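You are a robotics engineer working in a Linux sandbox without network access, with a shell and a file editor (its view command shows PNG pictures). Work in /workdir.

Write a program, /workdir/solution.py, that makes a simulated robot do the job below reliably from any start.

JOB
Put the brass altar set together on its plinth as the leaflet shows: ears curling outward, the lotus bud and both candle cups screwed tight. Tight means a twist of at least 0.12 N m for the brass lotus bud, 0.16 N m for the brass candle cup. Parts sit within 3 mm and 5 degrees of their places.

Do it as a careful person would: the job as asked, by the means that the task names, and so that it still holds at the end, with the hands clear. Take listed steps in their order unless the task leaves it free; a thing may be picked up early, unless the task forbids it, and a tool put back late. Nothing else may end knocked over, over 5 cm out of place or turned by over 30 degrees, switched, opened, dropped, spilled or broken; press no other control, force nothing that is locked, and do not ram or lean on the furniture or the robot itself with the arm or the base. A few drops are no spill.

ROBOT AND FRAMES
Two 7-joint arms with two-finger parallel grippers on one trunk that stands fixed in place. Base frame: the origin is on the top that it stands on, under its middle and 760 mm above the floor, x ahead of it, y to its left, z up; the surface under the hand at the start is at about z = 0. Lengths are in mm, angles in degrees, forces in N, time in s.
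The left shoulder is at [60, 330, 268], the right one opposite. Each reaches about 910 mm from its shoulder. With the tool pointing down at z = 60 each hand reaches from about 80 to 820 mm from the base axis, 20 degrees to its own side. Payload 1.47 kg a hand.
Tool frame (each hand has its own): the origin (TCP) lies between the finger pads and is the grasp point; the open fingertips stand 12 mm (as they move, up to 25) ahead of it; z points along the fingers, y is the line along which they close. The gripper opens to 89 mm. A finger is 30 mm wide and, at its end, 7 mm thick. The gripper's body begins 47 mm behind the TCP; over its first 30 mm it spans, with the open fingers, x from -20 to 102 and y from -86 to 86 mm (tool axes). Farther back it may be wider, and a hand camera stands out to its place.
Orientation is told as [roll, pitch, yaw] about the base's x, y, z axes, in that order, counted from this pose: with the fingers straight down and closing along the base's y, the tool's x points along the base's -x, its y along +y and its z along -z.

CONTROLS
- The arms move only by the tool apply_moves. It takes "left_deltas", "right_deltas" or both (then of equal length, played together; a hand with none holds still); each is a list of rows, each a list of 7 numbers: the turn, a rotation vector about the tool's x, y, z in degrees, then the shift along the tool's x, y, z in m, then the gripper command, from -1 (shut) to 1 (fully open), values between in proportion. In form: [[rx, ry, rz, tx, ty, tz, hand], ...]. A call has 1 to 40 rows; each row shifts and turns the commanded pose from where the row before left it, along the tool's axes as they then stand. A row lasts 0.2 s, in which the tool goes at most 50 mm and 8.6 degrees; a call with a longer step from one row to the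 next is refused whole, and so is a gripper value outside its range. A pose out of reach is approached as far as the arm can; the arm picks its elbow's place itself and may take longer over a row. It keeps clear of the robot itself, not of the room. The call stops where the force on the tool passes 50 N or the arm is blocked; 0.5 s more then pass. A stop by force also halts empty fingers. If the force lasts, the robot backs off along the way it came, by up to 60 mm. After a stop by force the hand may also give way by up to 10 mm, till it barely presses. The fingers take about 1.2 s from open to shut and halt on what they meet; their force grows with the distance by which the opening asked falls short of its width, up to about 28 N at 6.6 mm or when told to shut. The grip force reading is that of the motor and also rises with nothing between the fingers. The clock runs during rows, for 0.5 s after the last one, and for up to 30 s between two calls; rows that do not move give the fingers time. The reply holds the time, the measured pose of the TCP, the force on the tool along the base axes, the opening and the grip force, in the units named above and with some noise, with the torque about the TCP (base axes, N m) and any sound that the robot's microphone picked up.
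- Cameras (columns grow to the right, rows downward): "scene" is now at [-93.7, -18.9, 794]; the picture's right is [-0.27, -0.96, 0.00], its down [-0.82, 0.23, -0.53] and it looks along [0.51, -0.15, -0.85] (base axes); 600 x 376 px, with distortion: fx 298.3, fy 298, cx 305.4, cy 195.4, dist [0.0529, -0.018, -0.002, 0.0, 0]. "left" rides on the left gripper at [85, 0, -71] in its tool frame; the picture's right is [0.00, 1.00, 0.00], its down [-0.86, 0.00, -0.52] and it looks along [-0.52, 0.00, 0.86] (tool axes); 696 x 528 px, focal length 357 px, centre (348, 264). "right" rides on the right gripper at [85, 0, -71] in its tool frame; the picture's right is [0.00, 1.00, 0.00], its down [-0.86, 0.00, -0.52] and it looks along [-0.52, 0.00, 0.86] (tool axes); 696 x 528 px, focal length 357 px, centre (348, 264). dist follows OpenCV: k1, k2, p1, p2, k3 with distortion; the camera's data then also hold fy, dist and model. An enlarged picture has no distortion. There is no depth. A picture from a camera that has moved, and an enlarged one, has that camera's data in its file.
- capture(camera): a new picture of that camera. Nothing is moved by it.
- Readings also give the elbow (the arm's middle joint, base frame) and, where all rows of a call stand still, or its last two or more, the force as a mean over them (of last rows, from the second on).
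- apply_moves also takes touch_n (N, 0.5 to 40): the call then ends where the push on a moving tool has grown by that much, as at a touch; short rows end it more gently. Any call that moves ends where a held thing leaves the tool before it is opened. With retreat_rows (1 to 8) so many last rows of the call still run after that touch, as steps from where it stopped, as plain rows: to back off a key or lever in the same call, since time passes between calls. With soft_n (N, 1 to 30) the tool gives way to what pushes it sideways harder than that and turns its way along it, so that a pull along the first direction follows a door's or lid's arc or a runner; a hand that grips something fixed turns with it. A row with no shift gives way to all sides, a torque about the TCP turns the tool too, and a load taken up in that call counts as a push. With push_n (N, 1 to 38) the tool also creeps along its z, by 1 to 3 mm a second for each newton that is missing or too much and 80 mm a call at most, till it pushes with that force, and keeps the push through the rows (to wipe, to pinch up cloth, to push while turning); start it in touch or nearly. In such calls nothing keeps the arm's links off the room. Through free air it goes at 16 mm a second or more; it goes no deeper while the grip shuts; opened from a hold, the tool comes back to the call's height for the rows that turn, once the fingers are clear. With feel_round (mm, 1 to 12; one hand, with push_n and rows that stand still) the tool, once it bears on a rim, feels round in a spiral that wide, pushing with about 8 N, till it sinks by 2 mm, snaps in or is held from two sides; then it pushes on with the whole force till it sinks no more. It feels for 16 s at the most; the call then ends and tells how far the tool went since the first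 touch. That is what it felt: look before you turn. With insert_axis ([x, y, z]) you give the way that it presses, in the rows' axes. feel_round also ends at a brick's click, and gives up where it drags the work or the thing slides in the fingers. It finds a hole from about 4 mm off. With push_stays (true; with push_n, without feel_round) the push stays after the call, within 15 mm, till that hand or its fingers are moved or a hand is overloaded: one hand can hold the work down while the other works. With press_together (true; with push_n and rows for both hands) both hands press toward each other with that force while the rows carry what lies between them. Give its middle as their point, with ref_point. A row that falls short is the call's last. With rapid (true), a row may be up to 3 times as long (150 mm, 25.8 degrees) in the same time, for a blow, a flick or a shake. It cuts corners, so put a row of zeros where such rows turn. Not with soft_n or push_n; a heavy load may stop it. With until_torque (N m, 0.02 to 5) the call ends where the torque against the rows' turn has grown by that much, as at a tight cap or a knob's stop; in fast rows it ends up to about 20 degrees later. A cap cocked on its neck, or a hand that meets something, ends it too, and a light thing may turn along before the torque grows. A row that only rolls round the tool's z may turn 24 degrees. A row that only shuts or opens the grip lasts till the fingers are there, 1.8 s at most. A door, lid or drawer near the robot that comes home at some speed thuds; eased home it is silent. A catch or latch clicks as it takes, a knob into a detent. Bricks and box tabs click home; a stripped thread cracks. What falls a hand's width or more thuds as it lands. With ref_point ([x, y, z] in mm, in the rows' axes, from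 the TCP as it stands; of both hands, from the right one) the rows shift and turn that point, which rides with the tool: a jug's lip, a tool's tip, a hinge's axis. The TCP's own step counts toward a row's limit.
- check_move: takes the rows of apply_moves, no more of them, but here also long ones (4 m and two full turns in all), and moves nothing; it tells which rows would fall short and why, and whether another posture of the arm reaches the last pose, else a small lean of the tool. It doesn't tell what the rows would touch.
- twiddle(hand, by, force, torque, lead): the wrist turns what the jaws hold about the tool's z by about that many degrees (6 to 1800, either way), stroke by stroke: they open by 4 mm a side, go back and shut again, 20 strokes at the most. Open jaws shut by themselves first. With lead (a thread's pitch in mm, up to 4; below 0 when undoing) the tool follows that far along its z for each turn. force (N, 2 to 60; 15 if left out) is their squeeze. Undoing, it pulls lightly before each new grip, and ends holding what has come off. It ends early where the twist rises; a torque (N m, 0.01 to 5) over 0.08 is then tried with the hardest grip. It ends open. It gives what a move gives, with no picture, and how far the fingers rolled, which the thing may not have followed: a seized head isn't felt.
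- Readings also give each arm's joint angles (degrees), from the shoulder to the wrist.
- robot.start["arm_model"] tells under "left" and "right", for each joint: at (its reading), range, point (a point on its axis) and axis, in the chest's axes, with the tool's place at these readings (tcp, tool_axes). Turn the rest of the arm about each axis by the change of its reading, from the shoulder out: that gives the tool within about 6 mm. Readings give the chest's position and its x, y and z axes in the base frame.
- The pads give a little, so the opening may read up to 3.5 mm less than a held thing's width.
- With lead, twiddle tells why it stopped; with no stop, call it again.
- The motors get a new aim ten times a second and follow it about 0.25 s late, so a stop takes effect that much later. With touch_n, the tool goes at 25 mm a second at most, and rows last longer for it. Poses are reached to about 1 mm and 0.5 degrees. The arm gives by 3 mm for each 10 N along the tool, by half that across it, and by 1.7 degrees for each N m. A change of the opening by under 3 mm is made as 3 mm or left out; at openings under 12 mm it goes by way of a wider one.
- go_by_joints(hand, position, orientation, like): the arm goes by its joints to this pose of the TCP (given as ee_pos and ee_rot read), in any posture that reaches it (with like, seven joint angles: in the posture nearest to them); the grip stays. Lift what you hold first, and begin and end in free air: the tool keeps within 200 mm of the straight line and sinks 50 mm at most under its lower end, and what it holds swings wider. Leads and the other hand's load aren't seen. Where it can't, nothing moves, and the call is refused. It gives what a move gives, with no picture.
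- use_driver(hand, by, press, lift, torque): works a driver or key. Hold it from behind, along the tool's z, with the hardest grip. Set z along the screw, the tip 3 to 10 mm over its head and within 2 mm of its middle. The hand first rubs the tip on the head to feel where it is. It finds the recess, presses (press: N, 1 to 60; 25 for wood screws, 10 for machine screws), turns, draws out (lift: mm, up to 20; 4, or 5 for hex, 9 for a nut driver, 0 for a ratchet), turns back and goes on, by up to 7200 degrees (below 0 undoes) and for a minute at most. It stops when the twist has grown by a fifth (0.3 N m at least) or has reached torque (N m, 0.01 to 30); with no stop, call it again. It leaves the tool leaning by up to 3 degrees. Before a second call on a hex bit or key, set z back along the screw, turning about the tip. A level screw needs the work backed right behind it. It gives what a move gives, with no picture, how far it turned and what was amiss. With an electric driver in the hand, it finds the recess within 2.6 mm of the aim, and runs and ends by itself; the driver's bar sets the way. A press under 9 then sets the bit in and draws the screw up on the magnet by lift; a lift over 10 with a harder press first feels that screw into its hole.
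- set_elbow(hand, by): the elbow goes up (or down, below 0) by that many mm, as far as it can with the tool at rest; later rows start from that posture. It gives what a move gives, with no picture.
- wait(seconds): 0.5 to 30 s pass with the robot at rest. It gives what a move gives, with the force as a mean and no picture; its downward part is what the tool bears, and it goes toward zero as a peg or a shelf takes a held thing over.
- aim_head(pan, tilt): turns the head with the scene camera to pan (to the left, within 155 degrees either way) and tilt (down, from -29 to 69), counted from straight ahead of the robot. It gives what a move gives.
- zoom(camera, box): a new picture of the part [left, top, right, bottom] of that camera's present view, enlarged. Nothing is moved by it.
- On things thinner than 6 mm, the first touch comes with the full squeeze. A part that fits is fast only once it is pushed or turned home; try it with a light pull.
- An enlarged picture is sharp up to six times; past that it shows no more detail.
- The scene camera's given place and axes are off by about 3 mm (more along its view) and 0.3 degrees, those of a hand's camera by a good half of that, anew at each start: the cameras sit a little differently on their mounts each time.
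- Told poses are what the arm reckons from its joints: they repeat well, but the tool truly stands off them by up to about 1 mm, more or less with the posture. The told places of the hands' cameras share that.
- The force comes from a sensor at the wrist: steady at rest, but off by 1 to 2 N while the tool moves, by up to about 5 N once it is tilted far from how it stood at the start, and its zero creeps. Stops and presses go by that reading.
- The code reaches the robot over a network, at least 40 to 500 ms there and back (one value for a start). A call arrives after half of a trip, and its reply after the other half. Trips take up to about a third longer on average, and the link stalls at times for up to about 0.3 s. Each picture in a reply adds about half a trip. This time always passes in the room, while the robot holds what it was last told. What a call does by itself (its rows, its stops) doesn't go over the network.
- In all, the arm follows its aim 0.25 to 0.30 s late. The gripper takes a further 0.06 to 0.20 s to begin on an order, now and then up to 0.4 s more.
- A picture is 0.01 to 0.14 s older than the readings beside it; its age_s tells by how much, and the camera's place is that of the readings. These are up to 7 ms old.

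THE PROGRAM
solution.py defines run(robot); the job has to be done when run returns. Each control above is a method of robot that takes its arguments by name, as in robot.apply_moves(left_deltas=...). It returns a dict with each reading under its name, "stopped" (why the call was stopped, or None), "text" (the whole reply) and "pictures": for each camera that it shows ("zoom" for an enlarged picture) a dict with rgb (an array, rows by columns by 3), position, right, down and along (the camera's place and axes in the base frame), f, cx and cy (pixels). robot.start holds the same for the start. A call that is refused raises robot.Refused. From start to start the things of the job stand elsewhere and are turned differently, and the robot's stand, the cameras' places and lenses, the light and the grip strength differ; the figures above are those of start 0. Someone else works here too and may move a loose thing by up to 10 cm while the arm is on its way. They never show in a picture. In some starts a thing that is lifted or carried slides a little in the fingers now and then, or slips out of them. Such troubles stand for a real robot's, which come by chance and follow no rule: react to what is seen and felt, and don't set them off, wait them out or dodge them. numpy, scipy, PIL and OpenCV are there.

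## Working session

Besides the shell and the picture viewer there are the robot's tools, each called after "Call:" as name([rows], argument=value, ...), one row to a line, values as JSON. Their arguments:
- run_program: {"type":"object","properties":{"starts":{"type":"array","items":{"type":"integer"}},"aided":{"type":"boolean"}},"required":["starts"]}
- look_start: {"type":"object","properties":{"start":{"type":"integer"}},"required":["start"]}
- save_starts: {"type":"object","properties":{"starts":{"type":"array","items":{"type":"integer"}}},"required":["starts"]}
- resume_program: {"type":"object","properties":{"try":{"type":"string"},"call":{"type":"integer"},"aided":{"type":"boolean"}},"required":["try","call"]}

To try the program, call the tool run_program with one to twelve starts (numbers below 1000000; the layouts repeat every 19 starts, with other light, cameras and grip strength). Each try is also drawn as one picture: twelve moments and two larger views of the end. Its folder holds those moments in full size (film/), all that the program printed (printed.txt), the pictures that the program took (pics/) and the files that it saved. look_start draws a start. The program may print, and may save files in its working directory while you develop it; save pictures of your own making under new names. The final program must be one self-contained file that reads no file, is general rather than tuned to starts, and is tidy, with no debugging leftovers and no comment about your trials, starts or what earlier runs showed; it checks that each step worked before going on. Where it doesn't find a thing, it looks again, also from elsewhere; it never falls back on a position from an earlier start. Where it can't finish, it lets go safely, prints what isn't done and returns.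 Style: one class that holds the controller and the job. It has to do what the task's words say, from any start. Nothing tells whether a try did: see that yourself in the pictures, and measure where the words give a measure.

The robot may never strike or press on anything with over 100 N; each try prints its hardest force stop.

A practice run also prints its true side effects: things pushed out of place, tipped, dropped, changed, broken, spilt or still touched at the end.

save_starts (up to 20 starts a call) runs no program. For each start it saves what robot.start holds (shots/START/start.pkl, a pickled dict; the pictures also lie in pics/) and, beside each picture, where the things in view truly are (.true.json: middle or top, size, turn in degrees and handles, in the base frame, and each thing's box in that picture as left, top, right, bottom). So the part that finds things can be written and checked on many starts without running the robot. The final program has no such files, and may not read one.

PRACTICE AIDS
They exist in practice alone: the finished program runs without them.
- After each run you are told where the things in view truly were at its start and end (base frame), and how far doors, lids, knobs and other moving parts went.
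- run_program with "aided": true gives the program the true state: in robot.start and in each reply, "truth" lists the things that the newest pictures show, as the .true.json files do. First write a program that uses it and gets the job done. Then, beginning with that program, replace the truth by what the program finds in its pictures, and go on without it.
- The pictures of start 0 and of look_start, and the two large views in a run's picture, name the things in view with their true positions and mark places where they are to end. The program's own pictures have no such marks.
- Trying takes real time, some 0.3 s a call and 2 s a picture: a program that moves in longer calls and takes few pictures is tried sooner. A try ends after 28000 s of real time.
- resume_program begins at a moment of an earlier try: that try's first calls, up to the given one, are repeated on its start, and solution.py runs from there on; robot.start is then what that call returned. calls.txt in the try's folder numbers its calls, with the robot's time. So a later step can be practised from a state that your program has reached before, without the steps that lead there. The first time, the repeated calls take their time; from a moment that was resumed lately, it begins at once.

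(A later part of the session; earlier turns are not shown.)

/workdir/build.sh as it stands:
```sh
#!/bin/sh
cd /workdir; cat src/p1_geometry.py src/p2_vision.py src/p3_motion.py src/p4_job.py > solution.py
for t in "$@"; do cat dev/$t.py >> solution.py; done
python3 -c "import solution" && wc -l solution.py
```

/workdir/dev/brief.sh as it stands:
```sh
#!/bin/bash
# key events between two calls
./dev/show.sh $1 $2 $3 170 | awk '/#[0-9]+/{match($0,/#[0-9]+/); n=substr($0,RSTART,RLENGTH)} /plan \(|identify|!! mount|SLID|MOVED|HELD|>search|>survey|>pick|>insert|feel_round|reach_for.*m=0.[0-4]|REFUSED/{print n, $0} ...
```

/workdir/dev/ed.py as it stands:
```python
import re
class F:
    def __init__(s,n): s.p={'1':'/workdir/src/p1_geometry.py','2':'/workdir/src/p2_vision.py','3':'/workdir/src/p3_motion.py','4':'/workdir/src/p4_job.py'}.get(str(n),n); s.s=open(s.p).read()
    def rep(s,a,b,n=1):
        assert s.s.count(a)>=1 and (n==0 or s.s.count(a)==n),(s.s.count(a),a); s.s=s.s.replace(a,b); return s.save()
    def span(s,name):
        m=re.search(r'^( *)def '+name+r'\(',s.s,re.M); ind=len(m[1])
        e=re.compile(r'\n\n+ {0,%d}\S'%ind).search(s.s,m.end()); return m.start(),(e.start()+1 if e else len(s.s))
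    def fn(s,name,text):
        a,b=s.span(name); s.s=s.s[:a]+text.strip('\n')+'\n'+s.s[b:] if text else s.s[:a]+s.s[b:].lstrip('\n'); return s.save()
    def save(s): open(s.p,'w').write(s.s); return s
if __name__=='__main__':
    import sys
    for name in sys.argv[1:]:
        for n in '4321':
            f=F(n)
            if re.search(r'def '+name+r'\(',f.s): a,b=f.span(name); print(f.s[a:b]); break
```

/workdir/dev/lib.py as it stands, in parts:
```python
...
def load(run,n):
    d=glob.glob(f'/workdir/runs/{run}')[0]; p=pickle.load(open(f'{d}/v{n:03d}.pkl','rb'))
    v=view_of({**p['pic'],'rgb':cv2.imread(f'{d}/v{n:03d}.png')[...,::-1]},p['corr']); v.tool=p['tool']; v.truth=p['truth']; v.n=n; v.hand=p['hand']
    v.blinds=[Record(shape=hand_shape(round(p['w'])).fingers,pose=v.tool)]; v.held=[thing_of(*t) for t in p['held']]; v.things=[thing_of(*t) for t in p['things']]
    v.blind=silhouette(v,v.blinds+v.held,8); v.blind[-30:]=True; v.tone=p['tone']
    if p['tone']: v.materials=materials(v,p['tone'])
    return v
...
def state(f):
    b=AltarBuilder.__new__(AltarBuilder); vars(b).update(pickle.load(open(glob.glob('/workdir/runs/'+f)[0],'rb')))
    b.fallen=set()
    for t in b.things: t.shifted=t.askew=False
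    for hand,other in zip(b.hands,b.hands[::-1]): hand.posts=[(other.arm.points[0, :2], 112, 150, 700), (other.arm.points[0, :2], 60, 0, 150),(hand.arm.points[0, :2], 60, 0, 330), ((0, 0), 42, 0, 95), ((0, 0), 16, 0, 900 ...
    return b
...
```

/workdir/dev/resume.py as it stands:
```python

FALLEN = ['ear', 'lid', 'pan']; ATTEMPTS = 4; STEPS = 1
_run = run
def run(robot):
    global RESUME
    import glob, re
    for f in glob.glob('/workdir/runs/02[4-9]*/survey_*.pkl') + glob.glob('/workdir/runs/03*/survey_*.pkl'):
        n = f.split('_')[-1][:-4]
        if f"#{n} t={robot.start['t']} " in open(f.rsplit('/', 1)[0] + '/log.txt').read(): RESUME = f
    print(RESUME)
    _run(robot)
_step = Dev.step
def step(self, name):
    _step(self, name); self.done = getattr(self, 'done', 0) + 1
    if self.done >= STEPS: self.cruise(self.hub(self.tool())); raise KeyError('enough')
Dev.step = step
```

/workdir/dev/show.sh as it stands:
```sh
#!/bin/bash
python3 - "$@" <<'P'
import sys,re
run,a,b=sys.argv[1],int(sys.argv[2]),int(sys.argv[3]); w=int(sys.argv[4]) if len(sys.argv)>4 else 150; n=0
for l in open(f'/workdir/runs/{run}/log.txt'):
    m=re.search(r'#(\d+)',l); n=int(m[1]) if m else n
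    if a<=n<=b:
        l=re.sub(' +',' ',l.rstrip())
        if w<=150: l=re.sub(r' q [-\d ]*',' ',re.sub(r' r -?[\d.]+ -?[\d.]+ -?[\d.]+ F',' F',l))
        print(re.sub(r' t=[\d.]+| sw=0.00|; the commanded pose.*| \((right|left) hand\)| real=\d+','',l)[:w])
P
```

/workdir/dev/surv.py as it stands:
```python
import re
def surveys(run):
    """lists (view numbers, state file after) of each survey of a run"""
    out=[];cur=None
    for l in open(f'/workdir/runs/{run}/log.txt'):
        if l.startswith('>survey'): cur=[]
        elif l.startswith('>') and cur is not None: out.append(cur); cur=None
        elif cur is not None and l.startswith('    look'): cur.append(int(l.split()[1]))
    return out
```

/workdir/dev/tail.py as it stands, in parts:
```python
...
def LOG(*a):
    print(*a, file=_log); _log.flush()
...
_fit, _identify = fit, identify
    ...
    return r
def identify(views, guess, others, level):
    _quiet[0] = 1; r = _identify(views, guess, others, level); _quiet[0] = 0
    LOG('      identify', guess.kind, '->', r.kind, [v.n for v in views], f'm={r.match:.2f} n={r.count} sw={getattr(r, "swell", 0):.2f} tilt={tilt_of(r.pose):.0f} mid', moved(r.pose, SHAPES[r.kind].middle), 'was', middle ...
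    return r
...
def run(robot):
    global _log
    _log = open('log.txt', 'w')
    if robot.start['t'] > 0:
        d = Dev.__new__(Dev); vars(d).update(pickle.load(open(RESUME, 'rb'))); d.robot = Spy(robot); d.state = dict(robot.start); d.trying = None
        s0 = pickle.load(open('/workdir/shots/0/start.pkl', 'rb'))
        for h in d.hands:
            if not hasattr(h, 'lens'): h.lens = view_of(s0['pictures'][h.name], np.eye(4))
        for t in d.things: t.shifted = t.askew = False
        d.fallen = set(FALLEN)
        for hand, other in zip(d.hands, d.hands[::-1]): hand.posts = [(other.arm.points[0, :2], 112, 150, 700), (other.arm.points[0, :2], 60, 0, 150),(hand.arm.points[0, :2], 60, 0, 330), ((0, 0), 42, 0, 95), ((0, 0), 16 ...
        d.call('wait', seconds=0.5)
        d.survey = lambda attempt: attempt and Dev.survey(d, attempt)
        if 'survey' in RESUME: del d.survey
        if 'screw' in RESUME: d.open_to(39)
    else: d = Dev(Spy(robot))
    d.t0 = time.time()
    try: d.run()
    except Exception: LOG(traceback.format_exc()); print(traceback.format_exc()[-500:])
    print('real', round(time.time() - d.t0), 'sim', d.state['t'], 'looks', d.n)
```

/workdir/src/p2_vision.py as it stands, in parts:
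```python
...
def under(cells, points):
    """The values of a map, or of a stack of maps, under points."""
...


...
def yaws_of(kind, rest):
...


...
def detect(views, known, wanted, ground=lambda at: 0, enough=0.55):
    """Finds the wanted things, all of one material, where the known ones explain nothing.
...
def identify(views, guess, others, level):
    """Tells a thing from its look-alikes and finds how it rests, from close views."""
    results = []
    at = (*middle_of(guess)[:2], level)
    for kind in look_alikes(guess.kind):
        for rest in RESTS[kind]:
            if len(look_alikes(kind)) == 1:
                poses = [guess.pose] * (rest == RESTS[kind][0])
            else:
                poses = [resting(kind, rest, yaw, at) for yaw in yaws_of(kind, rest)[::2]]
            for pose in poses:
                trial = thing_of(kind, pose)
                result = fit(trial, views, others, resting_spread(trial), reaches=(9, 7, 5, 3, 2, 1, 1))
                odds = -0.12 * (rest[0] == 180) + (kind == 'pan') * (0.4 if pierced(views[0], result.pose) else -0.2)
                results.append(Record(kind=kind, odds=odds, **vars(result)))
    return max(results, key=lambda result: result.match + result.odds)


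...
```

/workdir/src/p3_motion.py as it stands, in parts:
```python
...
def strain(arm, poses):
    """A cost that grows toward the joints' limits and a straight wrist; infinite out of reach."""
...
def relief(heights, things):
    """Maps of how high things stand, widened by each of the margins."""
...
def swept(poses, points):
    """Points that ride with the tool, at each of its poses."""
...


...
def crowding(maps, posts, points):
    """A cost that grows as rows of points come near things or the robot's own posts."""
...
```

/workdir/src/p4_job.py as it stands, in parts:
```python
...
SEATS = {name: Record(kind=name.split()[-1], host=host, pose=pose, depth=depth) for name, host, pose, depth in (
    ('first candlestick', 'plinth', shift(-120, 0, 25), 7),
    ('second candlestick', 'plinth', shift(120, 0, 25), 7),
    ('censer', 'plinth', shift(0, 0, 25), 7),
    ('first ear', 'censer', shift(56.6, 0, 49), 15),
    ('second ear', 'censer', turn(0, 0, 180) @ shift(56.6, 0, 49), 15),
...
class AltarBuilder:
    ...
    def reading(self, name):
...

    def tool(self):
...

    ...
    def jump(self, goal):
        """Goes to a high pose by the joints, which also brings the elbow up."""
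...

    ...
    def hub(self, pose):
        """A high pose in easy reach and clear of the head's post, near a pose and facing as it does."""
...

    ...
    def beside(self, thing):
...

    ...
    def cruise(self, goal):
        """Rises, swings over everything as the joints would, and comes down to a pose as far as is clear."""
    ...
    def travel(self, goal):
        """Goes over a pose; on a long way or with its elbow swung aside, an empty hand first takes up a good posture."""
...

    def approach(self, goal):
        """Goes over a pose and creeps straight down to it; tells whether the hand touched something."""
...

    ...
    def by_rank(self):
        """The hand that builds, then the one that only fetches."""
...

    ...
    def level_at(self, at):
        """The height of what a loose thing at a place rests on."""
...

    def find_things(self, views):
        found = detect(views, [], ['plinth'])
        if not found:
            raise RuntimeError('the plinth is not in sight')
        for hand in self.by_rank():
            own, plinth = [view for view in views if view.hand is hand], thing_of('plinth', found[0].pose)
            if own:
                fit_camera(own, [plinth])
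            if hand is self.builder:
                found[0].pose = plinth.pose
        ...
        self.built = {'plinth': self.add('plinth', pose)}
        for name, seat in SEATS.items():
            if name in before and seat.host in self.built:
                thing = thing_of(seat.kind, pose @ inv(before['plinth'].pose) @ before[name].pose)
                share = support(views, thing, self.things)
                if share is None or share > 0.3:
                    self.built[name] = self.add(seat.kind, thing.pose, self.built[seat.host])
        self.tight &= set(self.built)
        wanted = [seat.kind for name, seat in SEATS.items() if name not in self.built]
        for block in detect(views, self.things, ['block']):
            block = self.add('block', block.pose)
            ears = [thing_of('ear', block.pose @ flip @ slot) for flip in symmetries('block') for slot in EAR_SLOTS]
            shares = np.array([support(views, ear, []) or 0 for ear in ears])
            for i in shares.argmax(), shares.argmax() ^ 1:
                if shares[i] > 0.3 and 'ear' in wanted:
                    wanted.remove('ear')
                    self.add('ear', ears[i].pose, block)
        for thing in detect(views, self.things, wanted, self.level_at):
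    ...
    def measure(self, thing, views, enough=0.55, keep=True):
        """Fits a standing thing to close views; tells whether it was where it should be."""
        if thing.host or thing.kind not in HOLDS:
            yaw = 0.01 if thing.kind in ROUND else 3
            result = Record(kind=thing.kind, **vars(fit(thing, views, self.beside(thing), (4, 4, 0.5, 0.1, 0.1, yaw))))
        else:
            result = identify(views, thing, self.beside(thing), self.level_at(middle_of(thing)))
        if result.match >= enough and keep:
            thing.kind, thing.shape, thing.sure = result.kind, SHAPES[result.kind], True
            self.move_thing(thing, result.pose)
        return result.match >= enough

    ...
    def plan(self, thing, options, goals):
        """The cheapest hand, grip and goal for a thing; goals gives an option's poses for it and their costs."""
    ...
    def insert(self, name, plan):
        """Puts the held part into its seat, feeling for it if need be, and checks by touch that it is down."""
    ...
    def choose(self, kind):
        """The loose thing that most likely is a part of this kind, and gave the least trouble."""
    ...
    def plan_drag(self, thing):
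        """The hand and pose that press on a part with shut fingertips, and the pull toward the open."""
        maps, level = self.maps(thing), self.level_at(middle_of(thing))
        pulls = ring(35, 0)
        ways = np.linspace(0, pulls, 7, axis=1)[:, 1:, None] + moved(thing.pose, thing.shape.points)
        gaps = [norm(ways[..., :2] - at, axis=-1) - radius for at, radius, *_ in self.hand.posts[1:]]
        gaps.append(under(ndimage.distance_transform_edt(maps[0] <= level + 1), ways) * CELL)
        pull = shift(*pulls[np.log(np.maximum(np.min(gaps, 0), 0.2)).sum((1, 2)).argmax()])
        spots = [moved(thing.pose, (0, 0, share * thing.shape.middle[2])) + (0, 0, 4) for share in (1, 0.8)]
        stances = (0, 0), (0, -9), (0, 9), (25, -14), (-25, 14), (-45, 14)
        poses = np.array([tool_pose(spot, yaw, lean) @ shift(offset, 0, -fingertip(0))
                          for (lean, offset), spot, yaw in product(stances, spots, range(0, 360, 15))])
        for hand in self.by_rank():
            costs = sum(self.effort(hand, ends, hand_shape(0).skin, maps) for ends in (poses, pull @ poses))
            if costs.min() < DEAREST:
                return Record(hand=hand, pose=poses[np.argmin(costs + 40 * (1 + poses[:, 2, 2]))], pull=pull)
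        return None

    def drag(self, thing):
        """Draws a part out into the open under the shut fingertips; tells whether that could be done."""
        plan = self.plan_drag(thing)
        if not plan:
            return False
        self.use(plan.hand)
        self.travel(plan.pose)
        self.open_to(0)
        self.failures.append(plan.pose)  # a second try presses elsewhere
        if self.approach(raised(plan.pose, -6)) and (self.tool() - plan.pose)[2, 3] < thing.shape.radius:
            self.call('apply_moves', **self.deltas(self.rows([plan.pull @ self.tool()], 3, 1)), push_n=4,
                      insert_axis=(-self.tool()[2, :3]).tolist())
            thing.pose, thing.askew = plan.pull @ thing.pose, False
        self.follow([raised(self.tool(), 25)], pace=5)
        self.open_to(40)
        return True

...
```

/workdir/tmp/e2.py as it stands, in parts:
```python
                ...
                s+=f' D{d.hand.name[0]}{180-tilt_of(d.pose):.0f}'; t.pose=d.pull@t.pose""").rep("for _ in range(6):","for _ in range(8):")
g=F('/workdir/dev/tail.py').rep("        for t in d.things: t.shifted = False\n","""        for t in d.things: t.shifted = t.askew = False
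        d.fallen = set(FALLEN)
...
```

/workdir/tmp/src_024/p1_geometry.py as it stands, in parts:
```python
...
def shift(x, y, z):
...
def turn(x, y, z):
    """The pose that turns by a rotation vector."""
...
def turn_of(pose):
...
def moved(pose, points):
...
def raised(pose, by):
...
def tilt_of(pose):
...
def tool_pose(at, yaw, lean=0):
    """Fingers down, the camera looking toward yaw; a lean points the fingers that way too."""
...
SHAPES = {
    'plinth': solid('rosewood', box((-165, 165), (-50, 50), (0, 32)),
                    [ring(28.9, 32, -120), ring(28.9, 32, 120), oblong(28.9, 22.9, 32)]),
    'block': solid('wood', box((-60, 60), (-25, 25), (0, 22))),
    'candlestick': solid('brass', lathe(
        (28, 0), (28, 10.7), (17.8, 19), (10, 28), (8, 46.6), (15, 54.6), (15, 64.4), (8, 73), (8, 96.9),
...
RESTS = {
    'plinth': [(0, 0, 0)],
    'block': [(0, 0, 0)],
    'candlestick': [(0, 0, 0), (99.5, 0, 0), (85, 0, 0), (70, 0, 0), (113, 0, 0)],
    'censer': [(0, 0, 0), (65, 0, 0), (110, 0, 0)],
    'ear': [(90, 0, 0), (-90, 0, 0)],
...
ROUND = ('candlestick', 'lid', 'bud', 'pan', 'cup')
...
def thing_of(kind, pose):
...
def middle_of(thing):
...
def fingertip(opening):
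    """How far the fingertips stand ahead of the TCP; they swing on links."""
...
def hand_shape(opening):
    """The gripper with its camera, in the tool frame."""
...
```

```bash
cd /workdir && grep -E "things" runs/026_start38/log.txt | sed 's/\.0//g' | cut -c1-600 | head -2; cat > tmp/t3.py <<'E'
exec(open('/workdir/dev/lib.py').read()); exec(open('/workdir/dev/surv.py').read())
for ns in surveys('026_start38')[:3]:
    vs=[load('026_start38',n) for n in ns]; known=vs[-1].things
    print(ns,[t.kind for t in known])
    close_by = relief(0, known)[-1] > 0
    print(under(close_by,np.array([256,16.])))
    for sub in (vs,[v for v in vs if v.hand=='right']):
        print([middle_of(t) for t in detect(sub,known,['ear'],lambda at:0 if under(close_by,at) else None,0.15)])
E
python3 tmp/t3.py
```

```text
      things [('plinth', [400, -108, 16], 0), ('candlestick', [488, -189, 86], 0), ('candlestick', [312, -27, 86], 0), ('censer', [401, -107, 72], 0), ('ear', [351, -61, 113], 0), ('block', [216, 80, 11], 0), ('lid', [512, -354, 22], 0), ('pan', [324, -274, 8], 0), ('pan', [622, -408, 8], 0), ('cup', [536, -472, 13], 83), ('cup', [298, -444, 13], 83), ('bud', [412, -250, 12], 90)] ['plinth', 'first candlestick', 'second candlestick', 'censer', 'first ear']
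      things [('plinth', [402, -108, 16], 0), ('candlestick', [490, -190, 86], 0), ('candlestick', [314, -27, 86], 0), ('censer', [402, -108, 72], 0), ('ear', [353, -62, 113], 0), ('block', [218, 80, 11], 0), ('lid', [512, -354, 22], 0), ('pan', [622, -410, 8], 0), ('pan', [324, -274, 8], 0), ('cup', [536, -472, 13], 83), ('cup', [300, -444, 13], 83), ('bud', [412, -250, 12], 90)] ['plinth', 'first candlestick', 'second candlestick', 'censer', 'first ear']
[73, 74, 75, 76, 77, 78, 79, 80, 81, 82, 83] ['plinth', 'candlestick', 'candlestick', 'censer', 'block', 'lid', 'pan', 'pan', 'cup', 'ear', 'cup', 'bud']
True
[]
[array([248.,  14.,   3.])]
[84, 85, 86, 87, 88, 89, 90, 91, 92, 93] ['plinth', 'candlestick', 'candlestick', 'censer', 'ear', 'block', 'lid', 'pan', 'pan', 'cup', 'cup', 'bud']
True
[]
[]
[94, 95, 96, 97, 98, 99, 100, 101, 102, 103, 104, 105, 106, 107] ['plinth', 'candlestick', 'candlestick', 'censer', 'ear', 'block', 'lid', 'pan', 'pan', 'cup', 'cup', 'bud']
True
[]
[array([248.,  10.,   3.])]
```

```bash
cd /workdir && cat > tmp/e4.py <<'E'
import sys; sys.path.insert(0,'/workdir/dev')
from ed import F
F(1).rep('''def look_alikes(kind):''','''def leaning_rests(kind):
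    """The turns in which a thing may come to lean on another."""
    rolls = [0] if kind in ROUND else range(0, 360, 45)
    return [tuple(turn_of(turn(tilt, 0, 0) @ turn(0, 0, roll))) for tilt in range(21, 160, 23) for roll in rolls]


def look_alikes(kind):''')
f=F(2)
f.fn('yaws_of','''def yaws_of(kind, rest):
    upright = abs(turn(*rest)[2, 2]) > 0.99
    if upright and kind in ROUND:
        return [0]
    whole = 180 if upright else 360
    return np.linspace(0, whole, int(np.radians(whole) * SHAPES[kind].radius / 8), endpoint=False)
''')
f.rep("at, reach, enough):","at, reach, askew):")
f.rep("for rest in RESTS[kind]):\n        shadows","for rest in (leaning_rests(kind) if askew else RESTS[kind])):\n        shadows")
f.rep("max(best.gain, enough * seen)","max(best.gain, (0.25 if askew else 0.55) * seen)")
f.rep("enough=0.55):\n    \"\"\"Finds the wanted","askew=False):\n    \"\"\"Finds the wanted").rep("size / 2 + 12, enough)","size / 2 + 12, askew)")
F(4).rep("else None, 0.15):","else None, askew=True):").rep("""Seeks a fallen part that leans on a known thing, and so looks only roughly as it should.""","Seeks a fallen part that leans on a known thing; its pose is found only roughly.")
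E
python3 tmp/e4.py; cat > tmp/t3.py <<'E'
exec(open('/workdir/dev/lib.py').read()); exec(open('/workdir/dev/surv.py').read())
for run,kind in (('026_start38','ear'),('024_start47','pan'),('024_start46','lid'),('024_start46','bud'),('024_start62','ear'),('024_start42','ear'),('024_start53','ear')):
  for ns in surveys(run)[-3:]:
    vs=[load(run,n) for n in ns]; known=vs[-1].things
    close_by = relief(0, known)[-1] > 0; t0=time.time()
    print(run,kind,[(middle_of(t),tilt_of(t.pose).round()) for t in detect(vs,known,[kind],lambda at:0 if under(close_by,at) else None,True)],round(time.time()-t0))
E
python3 tmp/t3.py
```

```text
026_start38 ear [(array([254.  ,  14.  ,  27.26]), np.float64(136.0))] 2
026_start38 ear [(array([254.  ,  14.  ,  27.26]), np.float64(136.0))] 2
026_start38 ear [(array([254.  ,  14.  ,  27.26]), np.float64(136.0))] 2
024_start47 pan [] 1
024_start47 pan [] 0
024_start47 pan [] 1
024_start46 lid [] 0
024_start46 lid [] 0
024_start46 lid [] 0
024_start46 bud [] 0
024_start46 bud [] 1
024_start46 bud [] 0
024_start62 ear [] 0
024_start62 ear [] 0
024_start62 ear [] 0
024_start42 ear [] 0
024_start42 ear [] 0
024_start42 ear [] 0
024_start53 ear [] 0
024_start53 ear [] 0
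024_start53 ear [] 0
```

```bash
cd /workdir && cat > tmp/t4.py <<'E'
exec(open('/workdir/dev/lib.py').read()); exec(open('/workdir/dev/surv.py').read())
run='024_start47'; ns=surveys(run)[-1]
vs=[load(run,n) for n in ns]; known=vs[-1].things
print([(t.kind,middle_of(t).round().tolist(),round(tilt_of(t.pose))) for t in known])
E
python3 tmp/t4.py; ./dev/brief.sh 024_start47 648 730 140
```

```text
[('plinth', [392.0, -89.0, 16.0], 0), ('candlestick', [470.0, -178.0, 87.0], 0), ('candlestick', [314.0, 2.0, 86.0], 0), ('censer', [392.0, -89.0, 72.0], 0), ('ear', [346.0, -39.0, 113.0], 0), ('ear', [437.0, -139.0, 113.0], 0), ('lid', [393.0, -88.0, 134.0], 0), ('bud', [393.0, -88.0, 165.0], 0), ('pan', [471.0, -178.0, 139.0], 0), ('block', [238.0, 110.0, 11.0], 0), ('lid', [560.0, -160.0, 18.0], 131), ('cup', [464.0, -378.0, 13.0], 83), ('cup', [396.0, -614.0, 13.0], 83)]
#648  !! mount the pan slipped out of the fingers
#650 >survey 4
#680  identify lid -> lid [140] m=0.60 n=226 tilt=131 mid [ 559.09 -159.72 18.18] was [ 560. -160. 18.8]
#680  !! mount no pan is in sight
#681 >survey 5
#719  identify lid -> lid [155] m=0.54 n=214 tilt=126 mid [ 559.71 -159.72 18.62] was [ 558. -160. 18.8]
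#719 >search lid
#724  identify lid -> lid [157] m=0.55 n=217 tilt=125 mid [ 558.99 -160. 18.75] was [ 558. -160. 18.8]
#724  !! mount no pan is in sight
#725 >survey 6
```

```bash
cd /workdir && cat > tmp/e5.py <<'E'
import sys; sys.path.insert(0,'/workdir/dev')
from ed import F
f=F(2)
f.rep('''def identify(views, guess, others, level):
    """Tells a thing from its look-alikes and finds how it rests, from close views."""''','''def identify(views, guess, others, level, wanted):
    """Tells which of the wanted kinds a thing is and finds how it rests, from close views."""''')
f.rep('''    for kind in look_alikes(guess.kind):
        for rest in RESTS[kind]:
''','''    for kind in (kind for kind in look_alikes(guess.kind) if kind in wanted):
        for rest in RESTS[kind]:
''')
f=F(4)
f.rep("self.beside(thing), self.level_at(middle_of(thing)))\n        if result.match","self.beside(thing), self.level_at(middle_of(thing)), self.wanted())\n        if result.match")
f.rep("        wanted = [seat.kind for name, seat in SEATS.items() if name not in self.built]\n","        wanted = self.wanted()\n")
f.rep('''    def find_things(self, views):
''','''    def wanted(self):
        return [seat.kind for name, seat in SEATS.items() if name not in self.built]

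    def find_things(self, views):
        """Finds the plinth, what is already built on it, the block with the ears, and the loose parts."""
''')
f.rep('''        spots = [moved(thing.pose, (0, 0, share * thing.shape.middle[2])) + (0, 0, 4) for share in (1, 0.8)]
''','''        spots = [(*moved(thing.pose, (0, 0, share * thing.shape.middle[2]))[:2], level + 7) for share in (1, 0.8, 1.2)]
''')
f.rep('''        if self.approach(raised(plan.pose, -6)) and (self.tool() - plan.pose)[2, 3] < thing.shape.radius:
''','''        height = np.ptp(moved(thing.pose, thing.shape.points)[:, 2])
        if self.approach(raised(plan.pose, -6)) and (self.tool() - plan.pose)[2, 3] < height:
''')
g=F('/workdir/dev/tail.py').rep("def identify(views, guess, others, level):","def identify(views, guess, others, level, wanted):").rep("_identify(views, guess, others, level)","_identify(views, guess, others, level, wanted)")
E
python3 tmp/e5.py; ./build.sh tail resume
```

```text
1848 solution.py
```

Call:
resume_program(try="024_start38", call=292, aided=true)

```text
start 38: the program ran to its end; ended at 922 s after 163 calls; force stops 0; side effects: none; picture: runs/027_start38/film.png
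truly, at the start (base frame, mm): rosewood plinth middle [400.0, -109.0, 16.0], turned -43.0 degrees; brass censer middle [223.0, -115.0, 47.0], turned 137.0 degrees; brass ear middle [202.0, 104.0, 44.0], turned -60.0 degrees; brass ear middle [235.0, 48.0, 44.0], turned -60.0 degrees; censer lid middle [511.0, -354.0, 23.0], turned 173.0 degrees; brass candlestick middle [199.0, -425.0, 62.0], turned 145.0 degrees; brass drip pan middle [323.0, -274.0, 8.0], turned 128.0 degrees; brass candlestick middle [395.0, -435.0, 62.0], turned 143.0 degrees; brass drip pan middle [621.0, -409.0, 8.0], turned -21.0 degrees; brass lotus bud middle [411.0, -250.0, 13.0], turned 116.0 degrees; brass candle cup middle [302.0, -445.0, 13.0], turned -12.0 degrees; brass candle cup middle [535.0, -472.0, 13.0], turned 45.0 degrees; altar set leaflet middle [552.0, 87.0, 133.0], turned -42.0 degrees; slotted block middle [217.0, 79.0, 11.0], turned -60.0 degrees; blue plug middle [624.0, -513.0, 7.0], turned -43.0 degrees; yellow plug middle [653.0, -540.0, 7.0], turned -43.0 degrees
truly, at the end (base frame, mm): rosewood plinth middle [400.0, -109.0, 16.0], turned -43.0 degrees; brass censer middle [401.0, -108.0, 72.0], turned 138.0 degrees; brass ear middle [351.0, -63.0, 113.0], turned 138.0 degrees; brass ear middle [451.0, -154.0, 113.0], turned -42.0 degrees; censer lid middle [511.0, -354.0, 23.0], turned 173.0 degrees; brass candlestick middle [488.0, -190.0, 87.0], turned 147.0 degrees; brass drip pan middle [323.0, -274.0, 8.0], turned 128.0 degrees; brass candlestick middle [312.0, -28.0, 87.0], turned 145.0 degrees; brass drip pan middle [621.0, -409.0, 8.0], turned -21.0 degrees; brass lotus bud middle [411.0, -250.0, 13.0], turned 116.0 degrees; brass candle cup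 middle [299.0, -444.0, 13.0], turned -12.0 degrees; brass candle cup middle [535.0, -472.0, 13.0], turned 45.0 degrees; altar set leaflet middle [552.0, 87.0, 133.0], turned -42.0 degrees
/workdir/runs/024_start38/survey_292.pkl
Trouble: the ear is not where it was.
Traceback (most recent call last):
  File "solution.py", line 1830, in run
    try: d.run()
         ~~~~~^^
  File "solution.py", line 1711, in run
    self.step(name)
    ~~~~~~~~~^^^^^^
  File "solution.py", line 1847, in step
    if self.done >= STEPS: self.cruise(self.hub(self.tool())); raise KeyError('enough')
                                                               ^^^^^^^^^^^^^^^^^^^^^^^^
KeyError: 'enough'

real 310 sim 922.3 looks 109
```

```bash
cd /workdir && cat > dev/key.sh <<'E'
#!/bin/bash
./dev/show.sh $1 ${2:-0} ${3:-9999} 200 | awk '/#[0-9]+/{match($0,/#[0-9]+/); n=substr($0,RSTART,RLENGTH)} /plan [(N]|identify|!! mount|!! screw|MOVED|SLID|>survey|>pick|>insert|>drag|>make_room|feel_round|push_n=4|REFUSED|blocked|short/{print n, $0}' | sed -E 's/np.float64//g; s/array//g; s/\.0([],])/\1/g; s/brass //; s/ was .*//; s/ r -?[0-9.]+ -?[0-9.]+ -?[0-9.]+ F/ F/' | cut -c1-${4:-110}
E
chmod +x dev/key.sh; ./dev/key.sh 027_start38; sed -i "s/raise KeyError('enough')/raise SystemError/" dev/resume.py; python3 - <<'E'
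import sys; sys.path.insert(0,'/workdir/dev')
from ed import F
F('/workdir/dev/tail.py').rep("    except Exception: LOG(","    except SystemError: pass\n    except Exception: LOG(")
E
./build.sh tail resume
```

```text
#293 >survey 0
#321 >drag ear
#328  #328 apply12 push_n=4 r p 284.3 51.8 50.6 F -1.1 -2.7 4.6 Tz 0.04 w 0.0 g 17 q 56 13 4 134 -2 33 -104
#333  identify ear -> ear [84] m=0.35 n=114 tilt=123 mid [269.94 41.66 27.63]
#335  !! mount the ear is not where it was
#336 >survey 1
#362 >drag ear
#369  #369 apply12 push_n=4 r p 293.7 74.2 35.6 F 0.0 -0.3 -0.4 Tz 0.01 w 0.0 g 22 q 58 18 2 129 -2 32 -29
#369  MOVED ear [268, 35, 16] [276, 50, 3] yaw -162.0 -177.0 tilt 90
#369  MOVED slotted block [220, 103, 11] [217, 114, 11] yaw -53.0 -53.0 tilt 0
#374  identify ear -> ear [96] m=0.31 n=113 tilt=113 mid [277.95 62.74 17.41]
#378  identify ear -> ear [98] m=0.80 n=134 tilt=90 mid [276.41 50.33 3. ]
#378  plan None
#378  plan ((109.6), 'right', 'lean', 48, 48, 'goal', ([ 426.12, -420.68, 3. ]), [[67, 49, 3, 84, -19, 94, 164
#382 >drag ear
#388  #388 apply12 push_n=4 r p 304.3 83.4 30.3 F -0.6 -1.3 3.1 Tz 0.0 w 0.0 g 22 q 60 21 -1 127 1 32 104
#388  MOVED ear [277, 50, 3] [293, 82, 3] yaw -177.0 -177.0 tilt 90
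#393  identify ear -> ear [99] m=0.75 n=144 tilt=90 mid [292.77 82.23 3. ]
#393  plan None
#393  plan ((25.8), 'right', 'lean', 0, 0, 'goal', ([ 426.33, -420.73, 3. ]), [[60, 22, 0, 125, 0, 33, -33], [
#400 >pick ear
#412  identify ear -> ear [102] m=0.90 n=145 tilt=90 mid [ 418.11 -458.95 3. ]
#412  plan ((36.0), 'right', 'lean', 66, 24, 'goal', ([ 444.2 , -145.82, 74.6 ]), [[-38, 46, -7, 101, 41, 94, 
#420 >pick ear
#422 >insert second ear
#451  #451 apply3 push_n=5 feel_round=2 r p 425.6 -163.5 130.5 F -0.7 2.3 2.8 Tz 0.02 w 13.0 g 28 q 19 -14 6 1
1849 solution.py
```

Call:
resume_program(try="024_start68", call=462, aided=true)

```text
start 68: the program ran to its end; ended at 1370 s after 139 calls; force stops 0; side effects: none; picture: runs/028_start68/film.png
truly, at the start (base frame, mm): rosewood plinth middle [405.0, -87.0, 16.0], turned -38.0 degrees; brass censer middle [339.0, -208.0, 47.0], turned -41.0 degrees; brass ear middle [125.0, 53.0, 44.0], turned -40.0 degrees; brass ear middle [175.0, 11.0, 44.0], turned -40.0 degrees; censer lid middle [191.0, -140.0, 23.0], turned -74.0 degrees; brass candlestick middle [486.0, -279.0, 62.0], turned 160.0 degrees; brass drip pan middle [573.0, -242.0, 8.0], turned -38.0 degrees; brass candlestick middle [420.0, -340.0, 62.0], turned 82.0 degrees; brass drip pan middle [660.0, -359.0, 8.0], turned -11.0 degrees; brass lotus bud middle [415.0, -431.0, 13.0], turned 132.0 degrees; brass candle cup middle [565.0, -340.0, 13.0], turned -80.0 degrees; altar set leaflet middle [505.0, 97.0, 133.0], turned -33.0 degrees; blue plug middle [660.0, -473.0, 7.0], turned -38.0 degrees; yellow plug middle [692.0, -497.0, 7.0], turned -38.0 degrees; green plug middle [723.0, -522.0, 7.0], turned -38.0 degrees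; slotted block middle [147.0, 35.0, 11.0], turned -40.0 degrees
truly, at the end (base frame, mm): rosewood plinth middle [405.0, -87.0, 16.0], turned -38.0 degrees; brass censer middle [405.0, -87.0, 72.0], turned -37.0 degrees; brass ear middle [460.0, -127.0, 113.0], turned -37.0 degrees; brass ear middle [351.0, -46.0, 113.0], turned 143.0 degrees; censer lid middle [73.0, -244.0, 18.0], turned 15.0 degrees; brass candlestick middle [499.0, -162.0, 87.0], turned 167.0 degrees; brass drip pan middle [522.0, -258.0, 8.0], turned -53.0 degrees; brass candlestick middle [311.0, -13.0, 87.0], turned 104.0 degrees; brass drip pan middle [660.0, -359.0, 8.0], turned -11.0 degrees; brass lotus bud middle [415.0, -431.0, 13.0], turned 132.0 degrees; brass candle cup middle [221.0, -413.0, 13.0], turned 11.0 degrees; brass candle cup middle [565.0, -340.0, 13.0], turned -80.0 degrees
/workdir/runs/024_start68/survey_462.pkl
Trouble: the lid cannot be gripped where it lies.
Trouble: the lid cannot be gripped where it lies.
Trouble: the lid cannot be gripped where it lies.
Trouble: the lid cannot be gripped where it lies.
Not done: lid, bud, first pan, second pan, first cup, second cup.
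real 255 sim 1370.0 looks 161
```

```bash
cd /workdir && cat > tmp/t5.py <<'E'
exec(open('/workdir/dev/lib.py').read())
b=state('028_start68/mount_*.pkl'); t=b.choose('lid'); print(middle_of(t))
maps=b.maps(t); P0=t.pose
for at in ((73,-244),(126,-247),(150,-300),(140,-380),(30,-220),(20,-150),(0,-80)):
  t.pose=shift(*(np.r_[at,0]-middle_of(thing_of('lid',P0))*(1,1,0)))@P0
  print(at,end=' ')
  for h in b.by_rank():
    for lean,off in (0,0),(25,-14),(45,-14),(-25,14),(-45,14):
        poses=np.array([tool_pose((*at,7),yaw,lean)@shift(off,0,-fingertip(0)) for yaw in range(0,360,15)])
        s=strain(h.arm,poses); c=crowding(maps,h.posts,swept(poses,hand_shape(0).skin)); i=(s+c).argmin()
        print(f'{h.name[0]}{lean}: {s[i]:.0f}+{c[i]:.0f}',end=' | ')
  print()
E
python3 tmp/t5.py
```

```text
[  72.  -244.    18.8]
(73, -244) r0: inf+inf | r25: inf+inf | r45: inf+inf | r-25: inf+inf | r-45: 14+inf | l0: 0+inf | l25: 0+inf | l45: 0+inf | l-25: 0+inf | l-45: 0+inf | 
(126, -247) r0: inf+inf | r25: inf+inf | r45: inf+inf | r-25: inf+inf | r-45: 12+10 | l0: 0+inf | l25: 0+inf | l45: 0+inf | l-25: 0+inf | l-45: 0+inf | 
(150, -300) r0: inf+inf | r25: inf+inf | r45: inf+inf | r-25: inf+inf | r-45: 13+13 | l0: 0+inf | l25: 0+inf | l45: 0+inf | l-25: 0+inf | l-45: 0+inf | 
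(140, -380) r0: inf+inf | r25: inf+inf | r45: inf+inf | r-25: inf+inf | r-45: 13+13 | l0: 4+inf | l25: 2+inf | l45: 9+inf | l-25: inf+inf | l-45: inf+inf | 
(30, -220) r0: inf+inf | r25: inf+inf | r45: 7+inf | r-25: inf+inf | r-45: 11+7 | l0: 0+inf | l25: 0+inf | l45: 0+inf | l-25: 0+inf | l-45: 0+inf | 
(20, -150) r0: inf+0 | r25: 7+1 | r45: 2+inf | r-25: 9+1 | r-45: 7+0 | l0: 0+9 | l25: 0+5 | l45: 0+inf | l-25: 0+5 | l-45: 1+0 | 
(0, -80) r0: 13+28 | r25: 13+19 | r45: 0+inf | r-25: 13+22 | r-45: 5+15 | l0: 0+28 | l25: 0+19 | l45: 0+inf | l-25: 3+22 | l-45: 3+15 | 
```

Call:
resume_program(try="024_start42", call=447, aided=true)

```text
start 42: the program ran to its end; ended at 1281 s after 165 calls; force stops 0; side effects: none; picture: runs/029_start42/film.png
truly, at the start (base frame, mm): rosewood plinth middle [371.0, -68.0, 16.0], turned -50.0 degrees; brass censer middle [269.0, -131.0, 47.0], turned -43.0 degrees; brass ear middle [199.0, 183.0, 44.0], turned -50.0 degrees; brass ear middle [240.0, 133.0, 44.0], turned -50.0 degrees; censer lid middle [198.0, -268.0, 23.0], turned -145.0 degrees; brass candlestick middle [174.0, 66.0, 62.0], turned 39.0 degrees; brass drip pan middle [358.0, -294.0, 8.0], turned 156.0 degrees; brass candlestick middle [238.0, -359.0, 62.0], turned 169.0 degrees; brass drip pan middle [420.0, -380.0, 8.0], turned -144.0 degrees; brass lotus bud middle [467.0, -306.0, 13.0], turned -38.0 degrees; brass candle cup middle [261.0, -461.0, 13.0], turned 107.0 degrees; brass candle cup middle [573.0, -405.0, 13.0], turned -61.0 degrees; altar set leaflet middle [510.0, 134.0, 133.0], turned -69.0 degrees; slotted block middle [217.0, 161.0, 11.0], turned -50.0 degrees; blue plug middle [539.0, -499.0, 7.0], turned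 -50.0 degrees; yellow plug middle [564.0, -530.0, 7.0], turned -50.0 degrees
truly, at the end (base frame, mm): rosewood plinth middle [371.0, -68.0, 16.0], turned -50.0 degrees; brass censer middle [371.0, -68.0, 72.0], turned -49.0 degrees; brass ear middle [416.0, -119.0, 113.0], turned -49.0 degrees; brass ear middle [327.0, -17.0, 113.0], turned 131.0 degrees; censer lid middle [126.0, -247.0, 18.0], turned -106.0 degrees; brass candlestick middle [294.0, 25.0, 87.0], turned 40.0 degrees; brass drip pan middle [358.0, -294.0, 8.0], turned 156.0 degrees; brass candlestick middle [448.0, -161.0, 87.0], turned 164.0 degrees; brass drip pan middle [420.0, -380.0, 8.0], turned -144.0 degrees; brass lotus bud middle [467.0, -306.0, 13.0], turned -38.0 degrees; brass candle cup middle [261.0, -461.0, 13.0], turned 107.0 degrees; brass candle cup middle [573.0, -405.0, 13.0], turned -61.0 degrees
/workdir/runs/024_start42/survey_447.pkl
Trouble: the arm fell short of a pose.
Trouble: the arm fell short of a pose.
Trouble: the arm fell short of a pose.
Trouble: the arm fell short of a pose.
Not done: lid, bud, first pan, second pan, first cup, second cup.
real 253 sim 1280.6 looks 154
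```

```bash
cd /workdir && ./dev/key.sh 029_start42 0 9999 140 | head -50
```

```text
#448 >survey 0
#480  identify lid -> lid [116] m=0.86 n=232 tilt=136 mid [ 125.05 -247.58 17.93]
#480  plan None
#480  plan None
#480 >make_room lid
#480 >drag lid
#487  !! drag the arm fell short of a pose
#487  !! make_room the arm fell short of a pose
#487  !! mount the arm fell short of a pose
#488 >survey 1
#518  identify lid -> lid [127] m=0.78 n=278 tilt=137 mid [ 125.38 -246.83 17.79]
#518  plan None
#518  plan None
#518 >make_room lid
#518 >drag lid
#524  !! drag the arm fell short of a pose
#524  !! make_room the arm fell short of a pose
#524  !! mount the arm fell short of a pose
#525 >survey 2
#563  identify lid -> lid [142] m=0.79 n=201 tilt=136 mid [ 125.66 -247.33 18.36]
#563  plan None
#563  plan None
#563 >make_room lid
#563 >drag lid
#570  !! drag the arm fell short of a pose
#570  !! make_room the arm fell short of a pose
#570  !! mount the arm fell short of a pose
#571 >survey 3
#603  identify lid -> lid [154] m=0.84 n=247 tilt=137 mid [ 125.36 -246.61 18.21]
#603  plan None
#603  plan None
#603 >make_room lid
#603 >drag lid
#609  !! drag the arm fell short of a pose
#609  !! make_room the arm fell short of a pose
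#609  !! mount the arm fell short of a pose
```

```bash
cd /workdir && ./dev/show.sh 029_start42 481 484 420 | cut -c1-420
```

```text
 #481 apply2 r p 149.9 -224.7 113.5 r -0.1 -29.9 -135.1 F 0.3 -0.5 -1.0 Tz -0.04 w 87.9 g 0 q 47 -31 0 165 1 76 2
 #482 apply20 r p 141.4 -241.9 113.5 r -31.1 19.8 -60.8 F 0.3 -0.4 -0.9 Tz -0.04 w 87.9 g 0 q 55 -40 -36 168 -4 78 -91 right hand out of reach, approached as far as the arm can: row 13 (row 13: the arm would meet the robot's body; short by 2.0 mm and 8.0 degrees)
 #483 apply12 touch_n=4 r p 189.6 -254.5 121.5 r -31.2 19.7 -60.8 F 0.3 -0.1 -1.2 Tz -0.01 w 87.9 g 0 q 56 -31 -41 160 -6 79 -97
 #484 apply8 r p 151.7 -249.2 102.4 r -13.6 39.2 -33.2 F 0.3 -0.3 -0.9 Tz -0.02 w 87.9 g 0 q 58 -39 -53 167 -8 76 -125 right hand out of reach, approached as far as the arm can: row 5 (row 5: the arm would meet the robot's body; short by 9.0 mm and 7.0 degrees)
```

```bash
cd /workdir && python3 - <<'E'
import sys; sys.path.insert(0,'/workdir/dev')
from ed import F
F(4).fn('travel','''    def travel(self, goal):
        """Goes over a pose; an empty hand first takes up a good posture, unless the way is short and easy."""
        way, room = (norm(goal[:2, 3] - at[:2]) for at in (self.tool()[:3, 3], self.hand.arm.points[0]))
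        if not self.held and (way > 130 or room < 170 or abs(self.reading('joint angles')[2]) > 40):
            self.cruise(self.hub(self.tool()))
            with suppress(self.robot.Refused):
                self.jump(self.hub(goal))
        self.cruise(goal)
''')
E
./build.sh tail resume
```

```text
1850 solution.py
```

Call:
resume_program(try="024_start42", call=447, aided=true)

```text
start 42: the program ran to its end; ended at 1298 s after 172 calls; force stops 0; side effects: none; picture: runs/030_start42/film.png
truly, at the start (base frame, mm): rosewood plinth middle [371.0, -68.0, 16.0], turned -50.0 degrees; brass censer middle [269.0, -131.0, 47.0], turned -43.0 degrees; brass ear middle [199.0, 183.0, 44.0], turned -50.0 degrees; brass ear middle [240.0, 133.0, 44.0], turned -50.0 degrees; censer lid middle [198.0, -268.0, 23.0], turned -145.0 degrees; brass candlestick middle [174.0, 66.0, 62.0], turned 39.0 degrees; brass drip pan middle [358.0, -294.0, 8.0], turned 156.0 degrees; brass candlestick middle [238.0, -359.0, 62.0], turned 169.0 degrees; brass drip pan middle [420.0, -380.0, 8.0], turned -144.0 degrees; brass lotus bud middle [467.0, -306.0, 13.0], turned -38.0 degrees; brass candle cup middle [261.0, -461.0, 13.0], turned 107.0 degrees; brass candle cup middle [573.0, -405.0, 13.0], turned -61.0 degrees; altar set leaflet middle [510.0, 134.0, 133.0], turned -69.0 degrees; slotted block middle [217.0, 161.0, 11.0], turned -50.0 degrees; blue plug middle [539.0, -499.0, 7.0], turned -50.0 degrees; yellow plug middle [564.0, -530.0, 7.0], turned -50.0 degrees
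truly, at the end (base frame, mm): rosewood plinth middle [371.0, -68.0, 16.0], turned -50.0 degrees; brass censer middle [371.0, -68.0, 72.0], turned -49.0 degrees; brass ear middle [416.0, -119.0, 113.0], turned -49.0 degrees; brass ear middle [327.0, -17.0, 113.0], turned 131.0 degrees; censer lid middle [126.0, -247.0, 18.0], turned -106.0 degrees; brass candlestick middle [294.0, 25.0, 87.0], turned 40.0 degrees; brass drip pan middle [358.0, -294.0, 8.0], turned 156.0 degrees; brass candlestick middle [448.0, -161.0, 87.0], turned 164.0 degrees; brass drip pan middle [420.0, -380.0, 8.0], turned -144.0 degrees; brass lotus bud middle [467.0, -306.0, 13.0], turned -38.0 degrees; brass candle cup middle [261.0, -461.0, 13.0], turned 107.0 degrees; brass candle cup middle [573.0, -405.0, 13.0], turned -61.0 degrees
/workdir/runs/024_start42/survey_447.pkl
Trouble: the arm fell short of a pose.
Trouble: the arm fell short of a pose.
Trouble: the arm fell short of a pose.
Trouble: the arm fell short of a pose.
Not done: lid, bud, first pan, second pan, first cup, second cup.
real 280 sim 1298.2 looks 154
```

```bash
cd /workdir && ./dev/key.sh 030_start42 0 9999 140 | head -40
```

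```text
#448 >survey 0
#480  identify lid -> lid [116] m=0.93 n=230 tilt=136 mid [ 125.01 -247.55 17.67]
#480  plan None
#480  plan None
#480 >make_room lid
#480 >drag lid
#489  !! drag the arm fell short of a pose
#489  !! make_room the arm fell short of a pose
#489  !! mount the arm fell short of a pose
#490 >survey 1
#520  identify lid -> lid [127] m=0.81 n=275 tilt=137 mid [ 125.3 -246.58 17.88]
#520  plan None
#520  plan None
#520 >make_room lid
#520 >drag lid
#528  !! drag the arm fell short of a pose
#528  !! make_room the arm fell short of a pose
#528  !! mount the arm fell short of a pose
#529 >survey 2
#567  identify lid -> lid [142] m=0.81 n=204 tilt=136 mid [ 125.62 -247.45 18.48]
#567  plan None
#567  plan None
#567 >make_room lid
#567 >drag lid
#575  !! drag the arm fell short of a pose
#575  !! make_room the arm fell short of a pose
#575  !! mount the arm fell short of a pose
#576 >survey 3
#608  identify lid -> lid [154] m=0.86 n=250 tilt=137 mid [ 125.32 -246.86 17.93]
#608  plan None
#608  plan None
#608 >make_room lid
#608 >drag lid
#616  !! drag the arm fell short of a pose
#616  !! make_room the arm fell short of a pose
#616  !! mount the arm fell short of a pose
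```

```bash
cd /workdir && ./dev/show.sh 030_start42 481 485 420 | cut -c1-300;  ./dev/show.sh 030_start42 521 523 420 | cut -c1-300
```

```text
 #481 apply2 r p 147.7 -224.0 115.8 r 0.0 -29.8 -135.1 F 0.8 -0.2 -1.0 Tz -0.05 w 87.9 g 0 q 48 -32 0 165 2 77 2
 #482 apply12 r p 239.8 -115.4 329.9 r -0.3 0.0 -135.0 F 0.3 -0.2 -1.0 Tz 0.0 w 87.9 g 0 q 48 -39 1 134 1 85 4
 #483 go_by0 r p 252.4 -126.7 329.6 r 0.1 0.1 -14.9 F 0.5 -0.6 -1.0 Tz 0.0 w 87.9 g 0 q 47 -39 0 134 0 85 -118
 #484 apply12 r p 143.5 -242.2 111.0 r 0.0 41.5 -14.9 F 0.3 -0.4 -0.7 Tz -0.03 w 87.9 g 0 q 41 -34 -33 169 4 77 -148 right hand out of reach, approached as far as the arm can: row 10 (row 10: the arm would meet the robot's body; short by 22.0 mm and 3.0 degrees)
 #485 apply12 touch_n=4 r p 190.7 -255.2 120.1 r 0.0 41.4 -15.0 F 0.3 -0.5 -0.9 Tz -0.03 w 87.9 g 0 q 43 -25 -37 160 4 78 -153
 #521 apply8 r p 242.7 -118.0 330.3 r 0.0 0.1 -134.9 F 0.1 -0.6 -0.9 Tz 0.0 w 87.9 g 0 q 47 -39 1 134 1 85 3
 #522 go_by0 r p 251.7 -126.2 329.8 r 0.1 0.0 -14.9 F 0.2 -0.2 -1.1 Tz 0.0 w 87.9 g 0 q 48 -39 -1 134 0 85 -118
 #523 apply12 r p 142.3 -242.4 109.6 r 0.0 42.0 -14.9 F 0.4 -0.2 -1.0 Tz -0.01 w 87.9 g 0 q 42 -34 -34 169 4 77 -148 right hand out of reach, approached as far as the arm can: row 10 (row 10: the arm would meet the robot's body; short by 19.0 mm and 3.0 degrees)
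```

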